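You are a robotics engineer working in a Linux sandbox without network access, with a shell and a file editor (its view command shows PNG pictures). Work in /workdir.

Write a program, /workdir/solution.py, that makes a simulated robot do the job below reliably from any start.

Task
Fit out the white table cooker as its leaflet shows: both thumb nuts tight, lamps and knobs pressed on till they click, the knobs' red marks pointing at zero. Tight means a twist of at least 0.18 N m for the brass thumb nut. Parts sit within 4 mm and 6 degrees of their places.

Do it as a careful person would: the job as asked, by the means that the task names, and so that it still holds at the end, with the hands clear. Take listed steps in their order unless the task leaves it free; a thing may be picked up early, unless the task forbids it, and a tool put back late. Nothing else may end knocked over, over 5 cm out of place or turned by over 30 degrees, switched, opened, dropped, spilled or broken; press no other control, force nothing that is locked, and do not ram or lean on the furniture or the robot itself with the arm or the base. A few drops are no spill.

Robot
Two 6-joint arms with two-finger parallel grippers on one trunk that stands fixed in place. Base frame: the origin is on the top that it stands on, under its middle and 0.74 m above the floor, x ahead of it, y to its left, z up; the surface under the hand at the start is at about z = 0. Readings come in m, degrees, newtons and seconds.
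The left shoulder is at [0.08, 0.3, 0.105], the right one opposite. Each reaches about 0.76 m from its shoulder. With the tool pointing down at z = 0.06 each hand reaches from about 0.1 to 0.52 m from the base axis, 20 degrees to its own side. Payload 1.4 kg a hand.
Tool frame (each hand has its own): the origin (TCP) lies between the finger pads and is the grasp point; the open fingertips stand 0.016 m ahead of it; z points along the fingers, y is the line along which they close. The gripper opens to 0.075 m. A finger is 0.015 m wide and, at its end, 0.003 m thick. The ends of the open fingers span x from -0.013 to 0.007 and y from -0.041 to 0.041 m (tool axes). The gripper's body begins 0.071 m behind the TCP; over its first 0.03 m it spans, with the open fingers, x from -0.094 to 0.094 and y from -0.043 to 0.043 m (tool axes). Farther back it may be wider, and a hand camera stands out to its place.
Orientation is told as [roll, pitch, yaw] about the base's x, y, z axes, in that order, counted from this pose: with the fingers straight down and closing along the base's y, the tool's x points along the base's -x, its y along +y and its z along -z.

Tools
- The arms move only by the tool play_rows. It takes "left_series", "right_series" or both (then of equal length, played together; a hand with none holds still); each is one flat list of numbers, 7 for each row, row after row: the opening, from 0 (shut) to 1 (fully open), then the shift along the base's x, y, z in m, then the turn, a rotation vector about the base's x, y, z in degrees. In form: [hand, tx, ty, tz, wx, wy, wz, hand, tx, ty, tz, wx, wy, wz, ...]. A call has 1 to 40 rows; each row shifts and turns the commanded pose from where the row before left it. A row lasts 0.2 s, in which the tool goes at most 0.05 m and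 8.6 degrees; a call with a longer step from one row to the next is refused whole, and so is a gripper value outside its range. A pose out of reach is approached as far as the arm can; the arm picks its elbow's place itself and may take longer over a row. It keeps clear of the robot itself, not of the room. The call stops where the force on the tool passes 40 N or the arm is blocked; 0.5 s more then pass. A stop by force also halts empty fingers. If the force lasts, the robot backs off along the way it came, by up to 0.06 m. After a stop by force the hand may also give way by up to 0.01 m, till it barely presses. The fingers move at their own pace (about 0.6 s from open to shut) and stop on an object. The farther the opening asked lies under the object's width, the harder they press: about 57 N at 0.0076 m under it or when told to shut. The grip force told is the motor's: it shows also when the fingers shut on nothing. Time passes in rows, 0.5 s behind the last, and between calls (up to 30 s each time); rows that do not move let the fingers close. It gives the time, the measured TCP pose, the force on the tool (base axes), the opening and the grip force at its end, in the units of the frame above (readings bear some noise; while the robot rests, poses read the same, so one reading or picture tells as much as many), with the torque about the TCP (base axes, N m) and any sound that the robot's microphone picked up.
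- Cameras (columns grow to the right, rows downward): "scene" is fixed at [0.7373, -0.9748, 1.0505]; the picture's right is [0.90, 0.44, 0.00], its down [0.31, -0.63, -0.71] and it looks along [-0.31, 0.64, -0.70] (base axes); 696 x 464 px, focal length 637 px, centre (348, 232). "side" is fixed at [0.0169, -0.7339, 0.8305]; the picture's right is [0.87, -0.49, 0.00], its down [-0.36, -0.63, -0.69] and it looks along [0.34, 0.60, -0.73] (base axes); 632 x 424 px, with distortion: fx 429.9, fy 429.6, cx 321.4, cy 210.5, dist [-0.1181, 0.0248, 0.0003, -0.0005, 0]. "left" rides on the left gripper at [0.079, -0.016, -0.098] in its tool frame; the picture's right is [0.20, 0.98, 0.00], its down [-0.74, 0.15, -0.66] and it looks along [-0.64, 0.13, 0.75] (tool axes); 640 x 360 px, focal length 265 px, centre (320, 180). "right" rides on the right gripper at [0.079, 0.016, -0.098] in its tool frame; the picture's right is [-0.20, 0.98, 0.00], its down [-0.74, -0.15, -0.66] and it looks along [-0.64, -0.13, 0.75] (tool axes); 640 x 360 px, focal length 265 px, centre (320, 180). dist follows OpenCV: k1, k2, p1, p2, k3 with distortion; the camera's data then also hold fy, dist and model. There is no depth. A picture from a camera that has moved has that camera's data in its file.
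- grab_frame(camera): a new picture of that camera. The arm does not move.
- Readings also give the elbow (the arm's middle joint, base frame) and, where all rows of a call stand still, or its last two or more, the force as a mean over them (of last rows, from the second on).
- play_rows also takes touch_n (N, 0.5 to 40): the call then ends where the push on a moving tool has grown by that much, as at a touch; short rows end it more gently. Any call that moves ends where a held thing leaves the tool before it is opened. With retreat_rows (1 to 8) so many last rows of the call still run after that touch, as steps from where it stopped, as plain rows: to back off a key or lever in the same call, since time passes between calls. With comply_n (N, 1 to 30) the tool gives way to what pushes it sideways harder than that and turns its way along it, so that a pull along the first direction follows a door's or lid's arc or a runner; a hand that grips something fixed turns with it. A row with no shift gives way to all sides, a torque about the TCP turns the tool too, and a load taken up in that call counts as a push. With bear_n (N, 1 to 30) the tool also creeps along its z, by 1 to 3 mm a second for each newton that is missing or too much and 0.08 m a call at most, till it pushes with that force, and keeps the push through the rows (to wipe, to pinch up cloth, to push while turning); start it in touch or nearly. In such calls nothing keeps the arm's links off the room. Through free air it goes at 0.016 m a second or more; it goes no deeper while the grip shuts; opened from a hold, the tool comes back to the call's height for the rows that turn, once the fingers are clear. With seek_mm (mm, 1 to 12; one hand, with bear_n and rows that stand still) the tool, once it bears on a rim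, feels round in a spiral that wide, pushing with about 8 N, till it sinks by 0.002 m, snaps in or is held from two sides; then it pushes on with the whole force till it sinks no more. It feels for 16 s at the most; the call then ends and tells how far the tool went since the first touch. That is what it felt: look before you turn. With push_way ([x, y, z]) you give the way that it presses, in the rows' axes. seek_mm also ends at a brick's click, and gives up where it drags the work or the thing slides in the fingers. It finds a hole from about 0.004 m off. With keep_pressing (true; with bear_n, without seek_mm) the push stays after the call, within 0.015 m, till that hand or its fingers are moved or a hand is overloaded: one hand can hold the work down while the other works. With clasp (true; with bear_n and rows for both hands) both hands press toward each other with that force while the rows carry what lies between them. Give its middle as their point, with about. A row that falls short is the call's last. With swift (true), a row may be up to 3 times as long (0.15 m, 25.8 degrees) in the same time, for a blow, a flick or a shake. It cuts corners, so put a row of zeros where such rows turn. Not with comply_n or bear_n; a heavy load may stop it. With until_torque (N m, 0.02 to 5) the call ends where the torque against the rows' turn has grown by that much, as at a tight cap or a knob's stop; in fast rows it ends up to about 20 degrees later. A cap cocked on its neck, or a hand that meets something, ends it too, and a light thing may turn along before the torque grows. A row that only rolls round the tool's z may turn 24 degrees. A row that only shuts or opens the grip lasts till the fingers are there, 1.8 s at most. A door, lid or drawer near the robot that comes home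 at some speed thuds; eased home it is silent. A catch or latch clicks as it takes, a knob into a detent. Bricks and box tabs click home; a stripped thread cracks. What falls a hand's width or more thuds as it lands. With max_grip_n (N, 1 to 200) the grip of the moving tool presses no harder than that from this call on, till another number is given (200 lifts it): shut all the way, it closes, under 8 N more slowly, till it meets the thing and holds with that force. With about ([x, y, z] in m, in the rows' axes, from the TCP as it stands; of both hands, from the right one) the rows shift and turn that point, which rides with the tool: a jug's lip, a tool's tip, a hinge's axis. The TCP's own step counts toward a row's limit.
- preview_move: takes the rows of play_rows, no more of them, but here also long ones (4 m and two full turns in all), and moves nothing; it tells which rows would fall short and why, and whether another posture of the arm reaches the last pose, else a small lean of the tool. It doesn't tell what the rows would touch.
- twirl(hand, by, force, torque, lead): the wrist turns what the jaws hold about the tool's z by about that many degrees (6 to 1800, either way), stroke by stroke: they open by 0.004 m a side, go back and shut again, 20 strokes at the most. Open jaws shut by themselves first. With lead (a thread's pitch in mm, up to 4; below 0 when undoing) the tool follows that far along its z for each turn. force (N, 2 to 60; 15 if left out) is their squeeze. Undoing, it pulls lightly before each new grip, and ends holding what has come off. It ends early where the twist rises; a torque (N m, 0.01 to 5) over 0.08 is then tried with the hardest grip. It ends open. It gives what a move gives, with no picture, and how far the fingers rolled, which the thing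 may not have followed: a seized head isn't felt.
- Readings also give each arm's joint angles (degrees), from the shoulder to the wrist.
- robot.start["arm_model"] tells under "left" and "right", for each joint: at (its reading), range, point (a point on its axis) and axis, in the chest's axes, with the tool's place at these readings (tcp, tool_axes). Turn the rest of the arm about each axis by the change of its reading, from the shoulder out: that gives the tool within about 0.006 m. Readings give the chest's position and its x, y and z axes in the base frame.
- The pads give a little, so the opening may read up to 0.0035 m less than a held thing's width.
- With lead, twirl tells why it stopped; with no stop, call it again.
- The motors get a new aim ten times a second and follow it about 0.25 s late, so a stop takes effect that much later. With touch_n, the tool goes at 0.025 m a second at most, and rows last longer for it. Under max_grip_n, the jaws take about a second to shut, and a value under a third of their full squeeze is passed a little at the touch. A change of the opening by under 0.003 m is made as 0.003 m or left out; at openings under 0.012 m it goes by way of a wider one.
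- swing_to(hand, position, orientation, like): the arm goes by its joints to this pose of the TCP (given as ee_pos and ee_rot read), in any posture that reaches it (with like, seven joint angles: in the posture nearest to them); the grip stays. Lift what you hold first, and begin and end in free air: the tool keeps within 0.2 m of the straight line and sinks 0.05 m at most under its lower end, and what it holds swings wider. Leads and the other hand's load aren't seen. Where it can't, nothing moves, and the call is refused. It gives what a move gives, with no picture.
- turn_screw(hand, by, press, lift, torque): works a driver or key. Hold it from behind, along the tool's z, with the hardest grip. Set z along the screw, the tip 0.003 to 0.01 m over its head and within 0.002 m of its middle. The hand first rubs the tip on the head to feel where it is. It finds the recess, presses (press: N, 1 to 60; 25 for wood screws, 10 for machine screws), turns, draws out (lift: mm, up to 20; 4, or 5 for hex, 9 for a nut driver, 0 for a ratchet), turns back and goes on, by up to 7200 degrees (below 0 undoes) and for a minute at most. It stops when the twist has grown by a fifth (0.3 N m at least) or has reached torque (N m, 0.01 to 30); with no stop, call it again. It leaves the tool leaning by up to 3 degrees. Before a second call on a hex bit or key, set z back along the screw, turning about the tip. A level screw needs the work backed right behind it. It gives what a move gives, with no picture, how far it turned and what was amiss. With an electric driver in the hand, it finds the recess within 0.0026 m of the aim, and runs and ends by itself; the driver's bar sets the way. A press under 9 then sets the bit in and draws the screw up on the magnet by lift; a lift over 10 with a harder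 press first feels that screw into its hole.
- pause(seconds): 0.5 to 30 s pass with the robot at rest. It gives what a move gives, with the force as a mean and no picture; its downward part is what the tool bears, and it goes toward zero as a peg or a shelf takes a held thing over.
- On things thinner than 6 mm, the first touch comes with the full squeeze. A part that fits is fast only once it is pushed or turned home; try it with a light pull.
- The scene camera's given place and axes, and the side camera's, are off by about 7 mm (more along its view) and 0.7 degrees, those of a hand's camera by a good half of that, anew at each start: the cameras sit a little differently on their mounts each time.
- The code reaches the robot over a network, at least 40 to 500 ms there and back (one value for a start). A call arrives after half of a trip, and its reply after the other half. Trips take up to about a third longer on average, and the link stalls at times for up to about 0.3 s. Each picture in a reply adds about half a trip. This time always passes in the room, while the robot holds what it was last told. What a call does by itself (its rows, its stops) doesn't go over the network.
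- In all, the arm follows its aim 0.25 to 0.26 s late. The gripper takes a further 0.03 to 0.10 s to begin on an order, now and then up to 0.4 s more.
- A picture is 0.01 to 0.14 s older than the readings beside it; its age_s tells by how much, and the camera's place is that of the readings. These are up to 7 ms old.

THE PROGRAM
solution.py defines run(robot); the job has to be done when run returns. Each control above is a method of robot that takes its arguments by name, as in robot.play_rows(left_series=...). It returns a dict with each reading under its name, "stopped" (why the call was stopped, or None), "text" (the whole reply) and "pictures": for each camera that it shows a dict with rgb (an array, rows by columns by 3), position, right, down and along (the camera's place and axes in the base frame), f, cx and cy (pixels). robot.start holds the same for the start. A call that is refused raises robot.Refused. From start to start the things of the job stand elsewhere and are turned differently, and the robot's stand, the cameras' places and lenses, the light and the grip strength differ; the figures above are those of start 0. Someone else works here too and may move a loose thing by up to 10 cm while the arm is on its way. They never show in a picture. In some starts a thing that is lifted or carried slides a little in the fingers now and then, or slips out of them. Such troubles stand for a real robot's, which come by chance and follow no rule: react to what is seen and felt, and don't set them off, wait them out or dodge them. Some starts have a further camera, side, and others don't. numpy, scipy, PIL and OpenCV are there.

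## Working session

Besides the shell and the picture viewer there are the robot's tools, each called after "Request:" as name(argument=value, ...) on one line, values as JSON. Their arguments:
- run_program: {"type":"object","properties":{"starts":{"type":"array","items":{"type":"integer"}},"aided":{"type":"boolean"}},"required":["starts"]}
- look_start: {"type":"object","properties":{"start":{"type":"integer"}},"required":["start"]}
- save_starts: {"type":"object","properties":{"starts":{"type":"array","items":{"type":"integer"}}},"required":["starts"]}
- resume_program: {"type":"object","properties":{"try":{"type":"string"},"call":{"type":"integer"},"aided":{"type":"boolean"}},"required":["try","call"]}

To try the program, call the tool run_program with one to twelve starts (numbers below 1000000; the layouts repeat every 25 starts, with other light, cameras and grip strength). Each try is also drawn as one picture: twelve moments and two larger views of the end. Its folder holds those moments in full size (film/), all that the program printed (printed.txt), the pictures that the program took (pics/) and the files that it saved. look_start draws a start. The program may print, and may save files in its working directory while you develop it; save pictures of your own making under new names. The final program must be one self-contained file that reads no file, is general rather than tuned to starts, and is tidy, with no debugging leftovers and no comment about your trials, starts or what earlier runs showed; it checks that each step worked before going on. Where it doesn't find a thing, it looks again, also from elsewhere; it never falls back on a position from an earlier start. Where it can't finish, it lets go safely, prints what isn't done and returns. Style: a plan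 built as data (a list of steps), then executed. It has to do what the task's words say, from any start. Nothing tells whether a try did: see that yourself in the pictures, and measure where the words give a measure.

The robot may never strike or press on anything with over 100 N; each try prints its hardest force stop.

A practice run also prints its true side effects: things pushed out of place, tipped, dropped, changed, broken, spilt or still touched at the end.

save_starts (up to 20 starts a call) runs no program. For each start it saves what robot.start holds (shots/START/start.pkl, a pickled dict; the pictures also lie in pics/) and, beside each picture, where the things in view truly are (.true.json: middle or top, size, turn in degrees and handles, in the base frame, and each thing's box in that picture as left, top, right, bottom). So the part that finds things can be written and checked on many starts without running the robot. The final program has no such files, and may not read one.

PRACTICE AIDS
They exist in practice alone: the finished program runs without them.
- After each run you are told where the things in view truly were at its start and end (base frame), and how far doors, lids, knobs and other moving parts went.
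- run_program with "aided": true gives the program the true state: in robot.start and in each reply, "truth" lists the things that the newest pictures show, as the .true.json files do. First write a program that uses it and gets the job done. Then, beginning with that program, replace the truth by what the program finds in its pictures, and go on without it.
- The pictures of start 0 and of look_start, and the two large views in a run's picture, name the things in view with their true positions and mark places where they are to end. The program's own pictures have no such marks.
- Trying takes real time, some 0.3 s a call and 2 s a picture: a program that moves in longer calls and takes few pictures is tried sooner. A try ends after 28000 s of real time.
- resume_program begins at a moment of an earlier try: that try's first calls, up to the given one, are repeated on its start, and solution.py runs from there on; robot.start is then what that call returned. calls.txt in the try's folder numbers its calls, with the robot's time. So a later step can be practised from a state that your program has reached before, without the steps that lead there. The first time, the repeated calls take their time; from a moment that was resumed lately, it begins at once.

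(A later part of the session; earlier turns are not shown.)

```bash
cd /workdir; cat src/i_plan.py src/j_job.py
```

```text
# ------------------------------------------------------------------------------------------------
# The plan, and choosing how to hold a thing
# ------------------------------------------------------------------------------------------------

class Slot:
    """A part's place in the pan's frame, in millimetres.

    engage is how far above that place the part meets what guides it, and play how far off it may be there.
    slack is how far above its place it may be let go; travel how much farther it is then screwed or pressed down.
    host is the slot whose part has the hole or the shaft that this one goes on.
    """

    def __init__(self, name, kind, at, engage, play, slack=0, travel=0, host=None):
        self.name, self.kind, self.host, self.place = name, kind, host, shift(*np.array(at) * MM)
        self.engage, self.play, self.slack, self.travel = engage * MM, play * MM, slack * MM, travel * MM


def both_sides(name, kind, at, z, hosts=(None, None), **numbers):
    return [Slot(f"{word} {name}", kind, (at[0], side * at[1], z), host=host, **numbers)
            for word, side, host in zip(("right", "left"), (-1, 1), hosts)]


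SPRING_SLOTS = [Slot(f"spring {k + 1}", SPRING, (*at, 8), 10.5, 1.5, slack=4) for k, at in enumerate(PEGS_AT)]
BLOCK_SLOTS = [Slot("capacitor", CAPACITOR, (*CAPACITOR_AT, 8), 6, 1.1, slack=2),
               Slot("terminal block", TERMINAL, (*TERMINAL_AT, 8), 6, 1.1, slack=2)]
REGULATOR_SLOTS = both_sides("regulator", REGULATOR, REGULATOR_AT, 8, engage=6, play=1.1, slack=2)
ELEMENT_SLOTS = both_sides("element", ELEMENT, ELEMENT_AT, 28, engage=11, play=2)
PANEL_SLOT = Slot("control panel", PANEL, (STUD_AT[0], 0, 36.2), 17, 1)
NUT_SLOTS = both_sides("thumb nut", NUT, STUD_AT, 44.5, engage=8.5, play=1, travel=5.3)
LAMP_SLOTS = [Slot(f"{paint} lamp", LAMPS[paint], (STUD_AT[0], y, 24), 15.2, 1.8, slack=6, travel=1.8, host=PANEL_SLOT)
              for paint, y in (("orange", -LAMP_AT), ("red", LAMP_AT))]
KNOB_SLOTS = both_sides("knob", KNOB, REGULATOR_AT, 44, REGULATOR_SLOTS, engage=10.5, play=1, travel=2)
INNER_SLOTS = SPRING_SLOTS + BLOCK_SLOTS + REGULATOR_SLOTS

# Each step names a method of Job and the slots that it works on, in the order of the leaflet.
PLAN = [
    *(("fit", slot) for slot in INNER_SLOTS),
    ("review", *INNER_SLOTS),
    *(("fit", slot) for slot in ELEMENT_SLOTS + [PANEL_SLOT]),
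    *((action, slot) for slot in NUT_SLOTS for action in ("fit", "tighten")),
    *((action, slot) for slot in LAMP_SLOTS + KNOB_SLOTS for action in ("fit", "press")),
    ("review", *BLOCK_SLOTS, *ELEMENT_SLOTS, *LAMP_SLOTS, *KNOB_SLOTS),
]

PARTS = [slot.kind for action, slot, *_ in PLAN if action == "fit"]

HOVER = 30 * MM
GAPS = (4.5 * MM, 2.2 * MM)
STEEPEST = 52 * DEG


def tilt_of(tools):
    return np.arccos(-tools[..., 2, 2].clip(-1, 1))


def backed(tool, distance):
    """The tool frame drawn back as nearly straight up as the plane of its pads allows."""
    return shift(*distance * unit(EZ - tool[:3, 1] * tool[2, 1])) @ tool


def fingers_down(tip, tilts=(0,)):
    """Tool frames with the fingertips at a point: for each tilt, two clockwise turns in small steps."""
    return np.array([shift(*tip) @ turn(EZ, -angle * DEG) @ turn(EY, tilt * DEG) @ frame(DOWN) @ shift(z=-FINGERTIP)
                     for tilt in tilts for angle in range(0, 720, 5)])


def longest_run(flags):
    """The indices of the longest unbroken row of true flags."""
    labels = ndimage.label(flags)[0]
    return np.flatnonzero(labels == np.bincount(labels, flags).argmax()) if flags.any() else []


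def next_offset(misses, play):
    """Where a part is likeliest to go in, counted from where its place is seen, given where it did not."""
    offsets = grid((0, 0), (6 * MM, 6 * MM), 0.25 * MM)
    belief = (1 + np.sum((offsets / max(MM, 0.7 * play)) ** 2, -1) / 3) ** -2.5
    for age, miss in enumerate(misses[::-1]):
        belief *= 1 - 0.8 * 0.98 ** age * np.exp(-np.sum(((offsets - miss)[..., :2] / play) ** 2, -1) ** 2)
    return offsets.reshape(-1, 3)[ndimage.gaussian_filter(belief, 3 * play / MM, mode="constant").argmax()]


def rate(hand, tools, widths, terrain, gap=GAPS[1], hover=HOVER):
    """How well a hand can come down to each tool frame and work its fingers there: 1.5 at best, -9 if not at all."""
    shape, quality = tools.shape[:-2], np.full(tools.shape[:-2], -9.0).ravel()
    tools, widths = tools.reshape(-1, 4, 4), np.broadcast_to(widths, shape).ravel()
    usable = np.flatnonzero((tilt_of(tools) < STEEPEST) & (np.abs(tools[:, 2, 1]) < 0.45)
                            & (hand.side * tools[:, 1, 3] > -0.27))
    for k in np.array_split(usable, len(usable) // 2000 + 1):
        room = np.minimum(*(room_in_joints(hand.arm.posture(shift(z=z) @ tools[k])) for z in (0, hover)))
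        k, room = k[room > 0.5 * DEG], room[room > 0.5 * DEG]
        tips = np.minimum(*(headroom(TIP_POINTS, tools[k], widths[k] + g, terrain, terrain.near) for g in (0, 2 * gap)))
        k, room, tips = k[tips > 0], room[tips > 0], tips[tips > 0]
        body = headroom(BODY_POINTS, tools[k], widths[k] + 2 * gap, terrain, terrain.near)
        cramped = np.minimum(headroom(TIP_POINTS[::3], tools[k], widths[k] + 2 * gap, terrain, terrain.wide),
                             headroom(BODY_POINTS, tools[k], widths[k] + 2 * gap, terrain, terrain.wide))
        quality[k] = np.where(body > 0, 1.5 - 0.45 * (tilt_of(tools[k]) / (45 * DEG)) ** 2
                              - 0.6 * (1 - room / (10 * DEG)).clip(0) - 0.25 * (2.5 - tips / MM).clip(0)
                              - 0.12 * (4 - body / MM).clip(0) - 0.05 * (-cramped / MM).clip(0, 6), -9)
    return quality.reshape(shape)


class Planner:
    """Weighs the ways of bringing one thing to its place: at once, or by putting it down and taking it anew."""

    GOOD = 0.35

    def __init__(self, hands, slot, goal, terrain):
        self.hands, self.slot, self.kind, self.terrain = hands, slot, slot.kind, terrain
        self.endings = list(itertools.product(sorted({0, slot.slack}), slot.kind.same))
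        self.goals = np.array([shift(z=early) @ goal @ same for early, same in self.endings])
        self.firm = -0.04 * (self.kind.depths.max() - self.kind.depths) / MM
        self.rng = np.random.default_rng(0)
        self.at_goal = {hand: self.rate_goals(hand, self.kind.grasps, self.kind.widths).max(0) + self.firm
                        for hand in hands}
        self.enough = min(0.2, max(quality.max() for quality in self.at_goal.values()) - 0.5)

    def rate_goals(self, hand, grasps, widths):
        """Quality for each of the goal frames and each grasp."""
        quality = rate(hand, self.goals[:, None] @ grasps, widths, self.terrain, hover=self.slot.engage + 20 * MM)
        return quality - np.array([[0.2 * (early > 0)] for early, _ in self.endings])

    def free_spots(self):
        """The roomiest places on the bench, the boards, the pan's floor and the panel."""
        top = self.terrain.top
        level = (self.terrain.near - cv2.erode(top, np.ones((3, 3), np.uint8)) < 0.3 * MM) & (top > -MM)
        room = cv2.distanceTransform((level & ((top < 10 * MM) | (np.abs(top - 39.2 * MM) < MM))).astype(np.uint8),
                                     cv2.DIST_L2, 3) * MM
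        spots = grid((0.28, self.goals[0, 1, 3] * 0.1), (0.17, 0.44), 4 * MM).reshape(-1, 3)
        spots[:, 2] = self.terrain.height(spots)
        room, chosen = room[self.terrain.cell(spots)].clip(0, self.kind.shape.reach + 0.04), []
        while room.max() > self.kind.shape.reach * 0.9 + 3 * MM and len(chosen) < 24:
            chosen.append(np.r_[spots[room.argmax()], room.max()])
            room[np.linalg.norm(spots - chosen[-1][:3], axis=1) < 0.06] = 0
        return np.array(chosen).reshape(-1, 4)

    def ways_to_rest(self, grasps, merit):
        """The best ways of letting go over the origin: grasp index, frame at rest, frame at the release."""
        kind, ways = self.kind, []
        rolls = np.array(turns_about(EZ, 24)) if kind.is_round else np.eye(4)[None]
        for up in kind.rests:
            rests = kind.resting(up) @ (kind.same if kind.spins else kind.same[:, None] @ rolls).reshape(-1, 4, 4)
            if abs(up[2]) > 0.99:
                rests = rests[np.unique(np.round(rests[:, 2, 2]), return_index=True)[1]]
            tools = rests[:, None] @ grasps
            tilt = np.where(np.abs(tools[..., 2, 1]) < 0.15, tilt_of(tools), math.pi)
            score = merit - 0.45 * ((tilt - 15 * DEG).clip(0) / (45 * DEG)) ** 2 + self.rng.uniform(0, 0.1, tilt.shape)
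            for i, k in zip(*np.unravel_index(np.argsort(-score, None)[:24], score.shape)):
                corners, middle = apply(rests[i], kind.shape.corners), apply(rests[i], kind.shape.middle)
                ahead = unit(tools[i, k, :3, 2] * [1, 1, 0] + 1e-9)
                tipping = math.atan2((corners[corners[:, 2] < MM] @ ahead).max(), middle[2])
                lean = np.clip(tilt[i, k] - 28 * DEG, 0, min(0.6 * tipping, 30 * DEG))
                leaning = shift(*middle) @ turn(np.cross(ahead, -EZ), lean) @ shift(*-middle) @ rests[i]
                if tilt[i, k] - lean < STEEPEST:
                    ways.append((k, rests[i], shift(z=-apply(leaning, kind.shape.corners)[:, 2].min()) @ leaning))
        return ways

    def prospects(self, poses):
        """How near a thing at rest in each of these poses is to its place."""
        kind = self.kind
        frames = (poses[:, None] @ kind.same[::3 if kind.spins else 1])[:, :, None]
        rights = np.arccos(-kind.grasps[:, 2, 2].clip(-1, 1)) < 58 * DEG
        value = np.zeros(len(poses))
        for hand in self.hands:
            for bonus, merit in ((1.5, self.at_goal[hand]), (0.2, np.where(rights, 1 + self.firm, -9))):
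                tilts = tilt_of(frames @ kind.grasps[merit > self.GOOD]) if (merit > self.GOOD).any() else None
                if tilts is None:
                    continue
                usable = np.flatnonzero(merit > self.GOOD)
                score = merit[usable] - 0.45 * (tilts.min(1) / (45 * DEG)) ** 2 + self.rng.uniform(0, 0.3, len(usable))
                picked = usable[np.argsort(-score, 1)[:, :16]]
                quality = rate(hand, frames @ kind.grasps[picked][:, None], kind.widths[picked][:, None], self.terrain)
                quality = np.minimum(quality.max(1), merit[picked]).max(1)
                value = np.maximum(value, np.where(quality > self.GOOD, quality + bonus, 0))
        return value

    def stopover(self, hand, grasps, widths, merit):
        """The best way to put the thing down: quality, prospect, grasp index, frames at rest and at the release."""
        ways, spots = self.ways_to_rest(grasps, merit), self.free_spots()
        if not ways or not len(spots):
            return -9, 0, 0, None, None
        index, rests, releases = map(np.array, zip(*ways))
        places = np.array([[shift(*spot[:3]) @ turn(EZ, a * DEG) for a in range(0, 360, 20)] for spot in spots])
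        quality = rate(hand, places[:, :, None] @ (releases @ grasps[index]), widths[index], self.terrain, GAPS[0])
        quality = np.minimum(quality - 0.3 * (1 - spots[:, 3, None, None] / spots[0, 3]), merit[index])
        ups = np.round(rests[:, 2, 2])
        picks = []
        for spot, up in itertools.product(range(len(spots)), np.unique(ups)):
            own = np.where(ups == up, quality[spot], -9)
            picks += [(spot, yaw, own[yaw].argmax()) for yaw in np.argsort(-own.max(1))[:8] if own[yaw].max() > 0]
        if not picks:
            return -9, 0, 0, None, None
        spot, yaw, way = np.array(picks).T
        poses = places[spot, yaw] @ rests[way]
        prospect = self.prospects(poses)
        carried = np.linalg.norm(poses[:, :2, 3] - (self.goals[0, :2, 3] + hand.tool[:2, 3]) / 2, axis=1)
        k = np.argmax(quality[spot, yaw, way] + prospect - 0.5 * carried)
        return (quality[spot[k], yaw[k], way[k]], prospect[k], index[way[k]], poses[k],
                places[spot[k], yaw[k]] @ releases[way[k]])

    def pick(self, pose, shunned=()):
        """The best way to take the thing: score, hand, the tool's frame in the thing's, its width, the finger gap."""
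        kind, choices, ratings = self.kind, [], {}
        tools = (pose @ kind.same)[:, None] @ kind.grasps
        for hand in self.hands:
            quality = np.array([rate(hand, tools, kind.widths, self.terrain, gap) - 0.2 * k
                                for k, gap in enumerate(GAPS)])
            for tool in shunned:
                quality -= 0.3 * (np.einsum("skij,ij->sk", tools[..., :3, :3], tool[:3, :3]) > 2.85)
            ratings[hand], best = quality, quality.max((0, 1)) + self.firm
            both = np.minimum(best, self.at_goal[hand])
            k = np.argmax(both + 0.3 * (best + self.at_goal[hand]))
            choices.append((both[k], hand, k))
        if max(choice[0] for choice in choices) < 0.75:
            for hand in self.hands:
                best = ratings[hand].max((0, 1)) + self.firm
                usable = np.flatnonzero(best > -0.3)
                if len(usable):
                    quality, prospect, k, *_ = self.stopover(hand, kind.grasps[usable], kind.widths[usable], best[usable])
                    choices.append((min(quality, 1.1) - 0.35 + 0.25 * (min(prospect, 2.5) - 2.5), hand, usable[k]))
        score, hand, k = max(choices, key=lambda choice: choice[0])
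        gap, same = np.unravel_index(ratings[hand][:, :, k].argmax(), ratings[hand].shape[:2])
        if TRACE: trace("plan", kind.name, ["%.2f %s" % (c[0], c[1].name) for c in choices], "tilt", round(tilt_of(tools[same, k]) / DEG))
        return score, hand, kind.same[same] @ kind.grasps[k], kind.widths[k], GAPS[gap]


# ------------------------------------------------------------------------------------------------
# Keeping track of the things
# ------------------------------------------------------------------------------------------------

class Bench:
    """The hands, what they know of the things on the bench, and their ways of looking."""

    def __init__(self, robot):
        self.hands = [Hand(robot, name) for name in HANDS[::-1]]
        self.things, self.pan = [], None

    def others(self, thing):
        return [other for other in self.things if other is not thing]

    def loose(self):
        return [thing for thing in self.things if thing.kind in PARTS and not thing.slot]

    def missing(self):
        kinds = list(PARTS)
        for thing in self.things + [hand.held for hand in self.hands if hand.held]:
            if thing.kind in kinds:
                kinds.remove(thing.kind)
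        return kinds

    def make_way(self, hand):
        """Parks the other hand, and gives the terrain."""
        terrain = Terrain(self.things)
        for other in self.hands:
            if other is not hand:
                other.park(terrain)
        return terrain

    def survey(self):
        """Finds the pan, calibrates both arms on it, and finds the bench, the boards and the parts."""
        self.things, self.pan = [], None
        unknown = Terrain([Thing(BENCH, shift(0.65, z=0.06)), Thing(STAND, np.eye(4))])
        for hand in self.hands:
            hand.park(unknown)
        views = {hand: self.calibrate(hand, unknown) for hand in self.hands}
        everything = sum(views.values(), [])
        pan = self.pan.pose
        self.things += [Thing(BENCH, find_front_edge(everything, pan)), Thing(STAND, self.hands[0].arm.base)]
        for hand, kind in zip(self.hands, (RACK, BOARD)):
            pose = find_board(kind, views[hand][-7:], self.things, apply(pan, [-0.03, 0.335 * hand.side, 0]))
            if pose is not None:
                self.things.append(Thing(kind, pose))
        self.things += search(PARTS, everything, self.things, pan[:2, 3] - (0.03, 0), (0.23, 0.56))
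        self.things += [Thing(REST, shift(*thing.pose[:2, 3]) @ turn(EZ, yaw_of(thing.pose)))
                        for thing in self.things if thing.kind is PANEL]
        if TRACE: self.views = everything; trace("missing", [k.name for k in self.missing()])

    def calibrate(self, hand, terrain):
        calibration, views = Calibration(hand.arm), []
        for x, y in ((0.33, 0.03), (0.33, 0.12), (0.25, 0.0), (0.42, 0.05), (0.33, -0.08)):
            centre = np.array([x, y * hand.side, 0])
            area = grid(centre, (0.14, 0.16), 0.04, 0.07).reshape(-1, 3)
            hand.travel(hand.viewpoints(area, 1, terrain, nearest=0.17, margin=0.05)[0], terrain, margin=0.04)
            views.append(hand.view())
            seen = calibration.find_pan(views[-1], centre)
            if seen is not None:
                break
        else:
            raise Trouble("the cooker's pan is not to be found")
        if self.pan is None:
            self.pan = Thing(PAN, shift(*seen[:2, 3]) @ turn(EZ, yaw_of(seen)))
            self.things.append(self.pan)
        pan = self.pan.pose
        calibration.add(views[-1], pan, seen)
        bare = Terrain([Thing(BENCH, shift(0.65)), Thing(STAND, np.eye(4)), self.pan])
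        bare.cruise = terrain.cruise
        areas = ((-0.04, 0.05), (0.2, 0.14), 7, 1.2), ((0, 0.36), (0.19, 0.15), 7, 0.0)
        for (x, y), half, count, variety in areas:
            area = grid(pan[:2, 3] + (x, y * hand.side), half, 0.03, 0.02).reshape(-1, 3)
            for k, tool in enumerate(hand.viewpoints(area, count, bare, views, 0.15, 0.03, variety)):
                hand.opening = (0.25, 0.6, 1.0)[k % 3] if y < 0.2 else 0.0
                hand.travel(tool, terrain, margin=0.025)
                views.append(hand.view())
                calibration.add(views[-1], pan)
        calibration.finish(views, pan)
        hand.park(terrain)
        return views

    def look(self, points, count, nearest=0.11, margin=12 * MM, taken=()):
        """Pictures of some points from several sides, taken by the nearer hand."""
        hand = self.hands[int(points[:, 1].mean() > self.pan.pose[1, 3])]
        terrain, views = self.make_way(hand), []
        for tool in hand.viewpoints(points, count, terrain, taken, nearest, margin):
            hand.travel(tool, terrain, margin=margin, last=0.25)
            views.append(hand.view())
        return views

    def inspect(self, thing):
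        """Looks closely at how a loose thing lies; forgets it if it is not there."""
        kind, others = thing.kind, self.others(thing)
        points = apply(thing.pose, kind.feet[::12])
        points[:, 2] = points[:, 2].max() + MM
        scenes = {view: Scene(view, others) for view in self.look(points, 3, max(0.11, kind.shape.reach))}
        found = identify([kind], thing.middle, scenes, others, Terrain(others), np.random.default_rng(0), thing.pose)
        if TRACE: trace("inspect", kind.name, found and (round(found.support, 2), mmdeg(gap(found.pose, thing.pose)), found.pose[2, :3]), [show(v, [found or thing]) for v in scenes])
        if not found:
            self.lost(thing)
        thing.pose, thing.sure = found.pose, True

    def lost(self, thing):
        """Forgets a thing and looks for it round where it was."""
        self.things = self.others(thing)
        self.rescan(thing.middle[:2], (0.13, 0.13))
        raise Trouble(f"the {thing.kind.name} was not where it had been")

    def rescan(self, centre, half, count=6):
        """Looks over an area anew: checks the loose things known there and searches it for the missing ones."""
        terrain = Terrain(self.things)
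        points = grid(centre, half, 0.025).reshape(-1, 3)
        points[:, 2] = terrain.near[terrain.cell(points)] + 8 * MM
        points = points[(points[:, 2] > 0) & (points[:, 2] < 0.08) & (points[:, 0] > 0.1)]
        if not len(points):
            return
        views = self.look(points, count, 0.14, 25 * MM)
        scenes = [Scene(view, [thing for thing in self.things if thing not in self.loose()]) for view in views]
        for thing in self.loose():
            gain, area = evidence(thing.kind, thing.pose[None], scenes)
            if area[0] > thing.kind.shape.reach ** 2 and gain[0] < 0.3 * area[0]:
                self.things.remove(thing)
        self.things += search(self.missing(), views, self.things, centre, half)
        if TRACE: trace("rescan", centre, "missing", [k.name for k in self.missing()], [show(v, self.loose(), False) for v in views])

    def find(self, kind):
        """The loose things of a kind, after searching the whole bench if none is known."""
        for x, y in itertools.product((0.07, -0.13), (-0.36, 0.36, -0.12, 0.12)):
            if any(thing.kind is kind for thing in self.loose()):
                break
            self.rescan(self.pan.pose[:2, 3] + (x, y), (0.13, 0.17))
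        things = [thing for thing in self.loose() if thing.kind is kind]
        if not things:
            raise Trouble(f"no {kind.name} is to be found")
        return things

    def sight_pan(self, view, held=()):
        """The move from where the cooker is believed to stand to where this view shows it."""
        pan = self.pan.pose
        firmness = firm_in(view.frame, pan, 1.2 * MM, 0.3 * DEG)
        around = among(self.others(self.pan) + list(held))
        fit = Fit(PAN.shape, pan, [view], firmness, (5, 3, 2, 2), around)
        if fit.support < 0.45 and fit.count > 60:
            firmness = firm_at(PAN, pan, [15 * MM, 15 * MM, MM], [0.3 * DEG, 0.3 * DEG, 3 * DEG])
            starts = [shift(*spot) @ pan for spot in grid((0, 0), (8 * MM, 8 * MM), 7.9 * MM).reshape(-1, 3)]
            wider = max((Fit(PAN.shape, start, [view], firmness, (12, 8, 5, 3, 2), around, pan) for start in starts),
                        key=lambda fit: fit.support)
            if TRACE: trace("PAN WIDER sup %.2f -> %.2f" % (fit.support, wider.support), mmdeg(gap(wider.pose, pan)), show(view, [Thing(PAN, wider.pose)]))
            fit = wider if wider.support > max(fit.support + 0.15, 0.5) else fit
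        if TRACE: trace("pan sup %.2f n %.0f" % (fit.support, fit.count), mmdeg(gap(fit.pose @ inv(pan) @ view.tool, view.tool)))
        return fit.pose @ inv(pan)
```

```bash
cd /workdir; cat src/k_job.py
```

```text
# ------------------------------------------------------------------------------------------------
# Taking things up and putting them down
# ------------------------------------------------------------------------------------------------

class Handler(Bench):

    def holder(self):
        return next((hand for hand in self.hands if hand.held), None)

    def recover(self):
        """After a trouble: frees fingers that grip a fitted part, and feels whether a carried one is still there."""
        for hand in self.hands:
            if hand.held:
                hand.set_opening(0, max_grip_n=hand.held.kind.squeeze)
                if hand.width < 3 * MM:
                    thing, hand.held = hand.held, None
                    print(f"the {thing.kind.name} has slipped out of the {hand.name} hand")
                    self.rescan(hand.tool[:2, 3], (0.13, 0.13))
            elif hand.opening == 0 and hand.width > 4 * MM:
                self.let_go(hand, hand.width)

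    def fetch(self, slot, goal):
        """Takes up a part for a slot, first of all one that lies in the pan. Gives the hand that holds it."""
        def effort(thing):
            in_pan = np.all(np.abs(apply(inv(self.pan.pose), thing.middle)[:2]) < (0.14, 0.2))
            in_the_way = norm(thing.middle[:2] - goal[:2, 3]) < 2.5 * thing.kind.shape.reach
            return (norm(thing.middle - goal[:3, 3]) + (abs(thing.pose[2, 2]) < 0.99) + len(thing.failed_grasps)
                    - 1.5 * in_pan - 3 * (in_pan and in_the_way))

        thing = min(self.find(slot.kind), key=effort)
        if not thing.sure and abs(thing.pose[2, 2]) < 0.999:
            self.inspect(thing)
        planner = Planner(self.hands, slot, goal, Terrain(self.others(thing)))
        score, hand, grasp, width, play = planner.pick(thing.pose, thing.failed_grasps)
        if score < -2:
            thing.failed_grasps.append(np.eye(4))
            self.inspect(thing)
            raise Trouble(f"there is no room to take the {thing.kind.name}")
        terrain = self.make_way(hand)
        hand.opening = min((width + 2 * play) / hand.FULL_WIDTH, 1.0)
        hand.travel(backed(thing.pose @ grasp, HOVER), terrain, 15 * MM)
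        self.refresh(hand, thing)
        self.grip(hand, thing, grasp, width)
        return hand

    def refresh(self, hand, thing):
        """Takes a picture of a loose thing under the hand, and corrects its place by it."""
        others = self.others(thing)
        scene = Scene(hand.view(), others)
        firmness = firm_at(thing.kind, thing.pose, [3 * MM, 3 * MM, 0.3 * MM], [0.3 * DEG, 0.3 * DEG, 6 * DEG])
        fit = track(thing.kind, thing.pose, firmness, scene, others)
        if not fit or marks_belie(thing.kind, fit.pose, scene):
            self.inspect(thing)
            raise Trouble(f"the {thing.kind.name} lay otherwise than it had seemed")
        thing.pose = fit.pose

    def grip(self, hand, thing, grasp, width):
        """Comes down round a thing, shuts the fingers and lifts it."""
        tool = thing.pose @ grasp
        thing.failed_grasps.append(tool)
        thing.sure = False
        for attempt in range(3):
            near = backed(tool, 22 * MM)
            hand.follow([*hand.line(hand.tool, near, 2), *hand.line(near, tool)])
            if TRACE: trace("grip off", mmdeg(gap(inv(tool) @ hand.tool, np.eye(4))))
            if np.all(np.abs((inv(tool) @ hand.tool)[:3, 3]) < np.array([2, 2.5, 2]) * MM):
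                break
            hand.move(backed(hand.tool, HOVER), free=False)
        else:
            raise Trouble(f"the fingers do not get down round the {thing.kind.name}")
        hand.set_opening(0, max_grip_n=thing.kind.squeeze)
        if TRACE: trace("width %.1f of %.1f force %.0f" % (hand.width / MM, width / MM, hand.reply[hand.name + "_grip_force"]), mmdeg(gap(inv(tool) @ hand.tool, np.eye(4))))
        if not -5 * MM < hand.width - width < 3 * MM:
            self.let_go(hand, max(width, hand.width))
            self.inspect(thing)
            raise Trouble(f"the fingers did not shut on the {thing.kind.name} as they should")
        off = gap(inv(tool) @ hand.tool, np.eye(4)) * [1, 0, 1, 0, 1, thing.kind.is_round]
        hand.held, hand.held_width = thing, hand.width
        hand.in_hand = hand.as_gripped = inv(grasp @ moved(np.eye(4), off))
        self.things.remove(thing)
        thing.failed_grasps.pop()
        hand.lift(HOVER)
        self.see_held(hand, hand.view())

    def see_held(self, hand, view):
        """Learns from a picture how the hand holds its part. Tells whether it was to be seen."""
        kind, scene = hand.held.kind, Scene(view, self.things)
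        pose = view.tool @ hand.as_gripped
        for looseness in (1, 3, 6):
            firmness = firm_in(view.tool, pose, np.array([1.5 * looseness, 0.4, looseness]) * MM,
                               np.array([1.5, 4 * looseness, 5 if kind.is_round else 1.5]) * DEG)
            fit = track(kind, pose, firmness, scene, self.things)
            if fit:
                hand.in_hand = inv(view.tool) @ fit.pose
                if TRACE: trace("in hand", looseness, mmdeg(gap(hand.in_hand, hand.as_gripped)))
                if looseness > 1:
                    hand.as_gripped = hand.in_hand
                return True
        return False

    def let_go(self, hand, width):
        """Opens the fingers just enough and draws them away."""
        if hand.held:
            hand.held.pose = hand.tool @ hand.in_hand
            self.things.append(hand.held)
        hand.held = None
        hand.set_opening(width + 7 * MM)
        hand.move(backed(hand.tool, HOVER), last=0.25, free=False)

    def put_down(self, hand, planner):
        """Puts the part down where it can be taken in a better way, or else back where it was."""
        thing, grasp = hand.held, inv(hand.in_hand)
        quality, _, _, rest, release = planner.stopover(hand, grasp[None], np.array([hand.width]), np.ones(1))
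        if TRACE: trace("stopover", quality, rest is not None and rest[:3, 3])
        if rest is None:
            rest = release = thing.pose
        hand.travel(shift(z=15 * MM) @ release @ grasp, self.make_way(hand), 15 * MM)
        hand.move(shift(z=-2.5 * MM) @ release @ grasp, free=False)
        self.let_go(hand, hand.width)
        thing.pose, thing.sure = rest, True
        self.refresh(hand, thing)


# ------------------------------------------------------------------------------------------------
# The job
# ------------------------------------------------------------------------------------------------

class Job(Handler):
    TRIES, DABS = 12, 32
    CLUTCH_GRIP, TIGHT_TORQUE = 13, 0.33

    def __init__(self, robot):
        super().__init__(robot)
        self.done = set()

    def execute(self, plan):
        """Works on the first step that is not done, until all are or one has failed too often."""
        tries = collections.Counter()
        while self.open_steps(plan) and tries[self.open_steps(plan)[0]] < self.TRIES:
            step = action, *slots = self.open_steps(plan)[0]
            tries[step] += 1
            if TRACE: self.checkpoint(step, tries[step])
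            try:
                self.recover()
                getattr(self, action)(*slots)
                self.done.add(step)
            except (Trouble, ValueError, IndexError) as trouble:
                print(f"{describe(step)}: {trouble}")
                if TRACE: trace("TROUBLE", trouble, "" if isinstance(trouble, Trouble) else traceback.format_exc())

    def open_steps(self, plan):
        return [step for step in plan if step not in self.done]

    def leave(self):
        """Puts down what is still held and takes both hands clear."""
        for _ in range(3):
            try:
                self.recover()
                hand = self.holder()
                if hand:
                    slot = next(slot for _, slot, *_ in PLAN if slot.kind is hand.held.kind)
                    self.put_down(hand, self.planner(slot))
                for hand in self.hands:
                    hand.park(Terrain(self.things))
                return
            except Trouble as trouble:
                print(trouble)

    def part_in(self, slot):
        return next((thing for thing in self.things if slot and thing.slot is slot), None)

    def undo(self, slot, reason):
        """Counts a part as loose again, and its steps as not done."""
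        thing = self.part_in(slot)
        thing.slot, thing.sure = None, False
        self.done = {step for step in self.done if slot not in step}
        self.inspect(thing)
        raise Trouble(f"the {slot.name} {reason}")

    def goal(self, slot):
        """A part's place, shifted along with the part that it goes on."""
        goal, host = self.pan.pose @ slot.place, self.part_in(slot.host)
        if host:
            goal[:2, 3] = (host.pose @ inv(slot.host.place) @ slot.place)[:2, 3]
        return goal

    def planner(self, slot):
        return Planner(self.hands, slot, self.goal(slot), Terrain(self.things))

    def fit(self, slot):
        """Brings a part to its place, by way of the bench if it has to be held otherwise."""
        for stopovers in range(4):
            hand = self.holder() or self.fetch(slot, self.goal(slot))
            planner = self.planner(slot)
            quality = planner.rate_goals(hand, inv(hand.in_hand)[None], hand.width)[:, 0]
            if TRACE: trace("goal quality", quality.max().round(2))
            if quality.max() > planner.enough - 0.4 * stopovers and abs(hand.width - hand.held_width) < 3 * MM:
                break
            self.put_down(hand, planner)
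        else:
            raise Trouble("the part cannot be held as its place needs")
        thing, (early, same) = hand.held, planner.endings[quality.argmax()]
        thing.pose, hand.in_hand, hand.as_gripped = (T @ inv(same) for T in (thing.pose, hand.in_hand, hand.as_gripped))
        above = shift(z=slot.engage + 20 * MM) @ self.goal(slot)
        hand.travel(above @ inv(hand.in_hand), self.make_way(hand), 15 * MM)
        if not self.feel_in(hand, slot, early):
            thing.failed_grasps.append(thing.pose @ inv(hand.in_hand))
            self.put_down(hand, planner)
            self.inspect(thing)
            self.rescan(above[:2, 3], (0.08, 0.08), 3)
            raise Trouble("the part does not go into its place")
        self.let_go(hand, hand.width)
        thing.slot = slot
        self.confirm(slot, [hand.view()])

    def aim(self, hand, slot):
        """Takes a picture of the held part over its place, and gives the frame that the part is to reach."""
        view = hand.view()
        seen = self.sight_pan(view, [Thing(hand.held.kind, view.tool @ hand.in_hand)])
        self.see_held(hand, view)
        return seen @ self.goal(slot)

    def feel_in(self, hand, slot, early):
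        """Dabs the held part at its place, here and there, until it goes in. Tells whether it did."""
        kind, goal = hand.held.kind, self.aim(hand, slot)
        landings, drift, depth = [], np.zeros(3), slot.engage - early
        for count in range(self.DABS):
            tip, mouth = hand.in_hand[:3, 3], shift(z=slot.engage) @ goal
            offset = next_offset([apply(tool, tip) - mouth[:3, 3] for tool in landings], slot.play)
            tool = shift(*offset - drift) @ mouth @ inv(hand.in_hand)
            away = apply(hand.tool, tip) - apply(tool, tip)
            if count == 0 or norm(away[:2]) > 4 * MM or away[2] < -3 * MM:
                hand.poise(tool, tip, 6 * MM)
            else:
                hand.ease_off(tip, 6 * MM - away[2])
            if TRACE: hover = apply(hand.tool, tip) - mouth[:3, 3]
            hand.dab(tool, tip, min(8 * MM, depth + 3 * MM), not kind.is_round or not kind.spins)
            landings.append(hand.tool)
            landed = apply(hand.tool, tip) - mouth[:3, 3]
            if TRACE: trace("dab", count, "hover", (hover / MM).round(1), "aim", offset[:2] / MM, "landed", (landed / MM).round(1), (gap(hand.tool, tool)[3:] / DEG).round(1), hand.reply[hand.name + "_contact_force"])
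            drift[:2] += (landed - offset)[:2].clip(-1.5 * MM, 1.5 * MM) * max(0.3, 1 / (count + 1.5))
            passed = landed[2] < -3 * MM
            if passed:
                hand.move(shift(*landed[:2], early - 2.5 * MM) @ goal @ inv(hand.in_hand), free=False)
            if passed or count % (2 if kind.mass else 6) == 0:
                goal = self.aim(hand, slot)
                high = (apply(hand.tool @ hand.in_hand, kind.feet) - apply(goal, kind.feet))[:, 2].max()
                if TRACE: trace("seen", mmdeg(gap(hand.tool @ hand.in_hand, goal)), "high %.1f early %.0f" % (high / MM, early / MM), "IN" * bool(high < early + depth / 2))
                if high < early + depth / 2:
                    return True
        return False

    def sits(self, slot, view, sunk):
        """Whether a view shows a part in its slot; if so, its pose is taken from it."""
        thing, seen = self.part_in(slot), self.sight_pan(view)
        others, goal = self.others(thing), seen @ shift(z=-sunk) @ self.goal(slot)
        spread = np.array([0.8, 0.8, 2] if slot.travel else [3, 3, 0.2]) * MM
        scene = Scene(view, others)
        fit = track(thing.kind, goal, firm_at(thing.kind, goal, spread, [0.3 * DEG, 0.3 * DEG, 4 * DEG]), scene, others)
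        if TRACE: trace("CHECK", slot.name, fit and mmdeg(gap(fit.pose, goal)))
        if not fit or marks_belie(thing.kind, fit.pose, scene):
            return False
        off = gap(fit.pose, goal)
        if norm(off[:2]) > 3 * MM or abs(off[2]) > 4 * MM or abs(off[5]) > 5 * DEG and not thing.kind.spins:
            return False
        thing.pose = inv(seen) @ fit.pose
        return True

    def confirm(self, slot, views, sunk=0.0):
        """Makes sure that a part sits in its slot, from these views or else from closer ones."""
        if not any(self.sits(slot, view, sunk) for view in views):
            points = apply(self.goal(slot), slot.kind.feet[::12] * [1, 1, 0] + slot.kind.height * EZ)
            if not any(self.sits(slot, view, sunk) for view in self.look(points, 2, max(0.11, slot.kind.shape.reach))):
                self.undo(slot, "does not sit in its place")

    def review(self, *slots):
        """Looks the fitted parts over once more."""
        for on_the_left in (False, True):
            own = [slot for slot in slots if (slot.place[1, 3] > 0) == on_the_left]
            views = self.look(np.array([apply(self.goal(slot), slot.kind.height * EZ) for slot in own]), 3, 0.14)
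            for slot in own:
                self.confirm(slot, best_views(views, self.goal(slot)[:3, 3], 3, slot.kind.shape.reach), slot.travel)

    def press(self, slot):
        """Presses a part home with the shut fingertips, harder and harder until it snaps in."""
        thing = self.part_in(slot)
        tools, terrain = fingers_down(apply(thing.pose, slot.kind.height * EZ), (0, -15, 15)), Terrain(self.others(thing))
        quality = np.array([rate(hand, shift(z=-4 * MM) @ tools, 0, terrain, 0) - 0.4 * hand.arm.posture(tools)[:, 1]
                            for hand in self.hands])
        side, k = np.unravel_index(np.nanargmax(quality), quality.shape)
        hand = self.hands[side]
        for attempt in range(2):
            hand.opening, snaps = 0.0, hand.snaps
            hand.travel(shift(z=20 * MM) @ tools[k], self.make_way(hand), 10 * MM)
            tool = self.sight_pan(hand.view()) @ tools[k]
            hand.move(shift(z=-2 * MM) @ tool, free=False)
            for force in (8, 13, 17, 21, 24, 27):
                hand.push(-force * EZ, FINGERTIP * EZ)
                if TRACE: trace("push", force, mmdeg(gap(hand.tool, tool)), hand.reply[hand.name + "_contact_force"])
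                if hand.snaps > snaps:
                    break
            hand.push(-EZ, FINGERTIP * EZ)
            hand.lift(HOVER)
            self.confirm(slot, [hand.view()], slot.travel * (hand.snaps > snaps))
            if hand.snaps > snaps:
                return
        self.undo(slot, "does not snap in")

    def tighten(self, slot):
        """Runs a nut down with a grip so light that it slips once the nut is seated, then twists it tight."""
        nut, seat = self.part_in(slot), shift(z=-slot.travel) @ self.goal(slot)
        tools, width = fingers_down(seat[:3, 3] + 6 * MM * EZ), nut.kind.widths[0]
        runs = [longest_run(rate(hand, tools, width, Terrain(self.others(nut)), 7 * MM) > 0) for hand in self.hands]
        hand, run = max(zip(self.hands, runs), key=lambda choice: len(choice[1]))
        hand.opening = (width + 14 * MM) / hand.FULL_WIDTH
        hand.travel(shift(z=HOVER) @ tools[run[0]], self.make_way(hand), 10 * MM)
        tools = self.sight_pan(hand.view()) @ tools[run]
        hand.move(tools[0])
        stroke = hand.arm.posture(tools, hand.way)
        if TRACE: trace("stroke", hand.name, (stroke[[0, -1], 5] / DEG).round())
        for count in range(int(3600 * DEG / np.ptp(stroke[:, 5])) + 1):
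            hand.set_opening(0, max_grip_n=self.CLUTCH_GRIP)
            if abs(hand.width - width) > 4 * MM:
                self.let_go(hand, width)
                self.undo(slot, "is not between the fingers")
            hand.follow(stroke, 1.25, free=False, bear=2)
            seated = hand.torque > 0.12
            if TRACE: trace("stroke", count, "torque %.2f" % hand.torque, hand.reply[hand.name + "_moment"], "grip", hand.reply[hand.name + "_grip_force"], mmdeg(gap(hand.tool, tools[-1])))
            hand.set_opening(width + 14 * MM)
            hand.follow(stroke[::-1], 1.25)
            if seated:
                break
        hand.set_opening(0, max_grip_n=200)
        gains = collections.deque(maxlen=3)
        while hand.q[5] < stroke[-1, 5] and (len(gains) < 3 or sum(gains) > 0.6 * DEG):
            gains.append(hand.twist(self.TIGHT_TORQUE))
            if TRACE: trace("twist %.2f" % (gains[-1] / DEG), "torque %.2f" % hand.torque, hand.reply[hand.name + "_moment"])
        hand.play([hand.idle])
        self.let_go(hand, width + 7 * MM)
        if sum(gains) > 0.6 * DEG:
            raise Trouble("the nut still turns")
        self.confirm(slot, [hand.view()], slot.travel)


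def describe(step):
    action, *slots = step
    return f"{action} {slots[0].name if len(slots) == 1 else 'the fitted parts'}"


def run(robot):
    job = Job(robot)
    for _ in range(3):
        try:
            job.survey()
            break
        except Trouble as trouble:
            print(trouble)
    else:
        print("not done: the bench could not be surveyed, so nothing is fitted")
        return
    job.execute(PLAN)
    job.leave()
    for step in job.open_steps(PLAN):
        print("not done:", describe(step))
```

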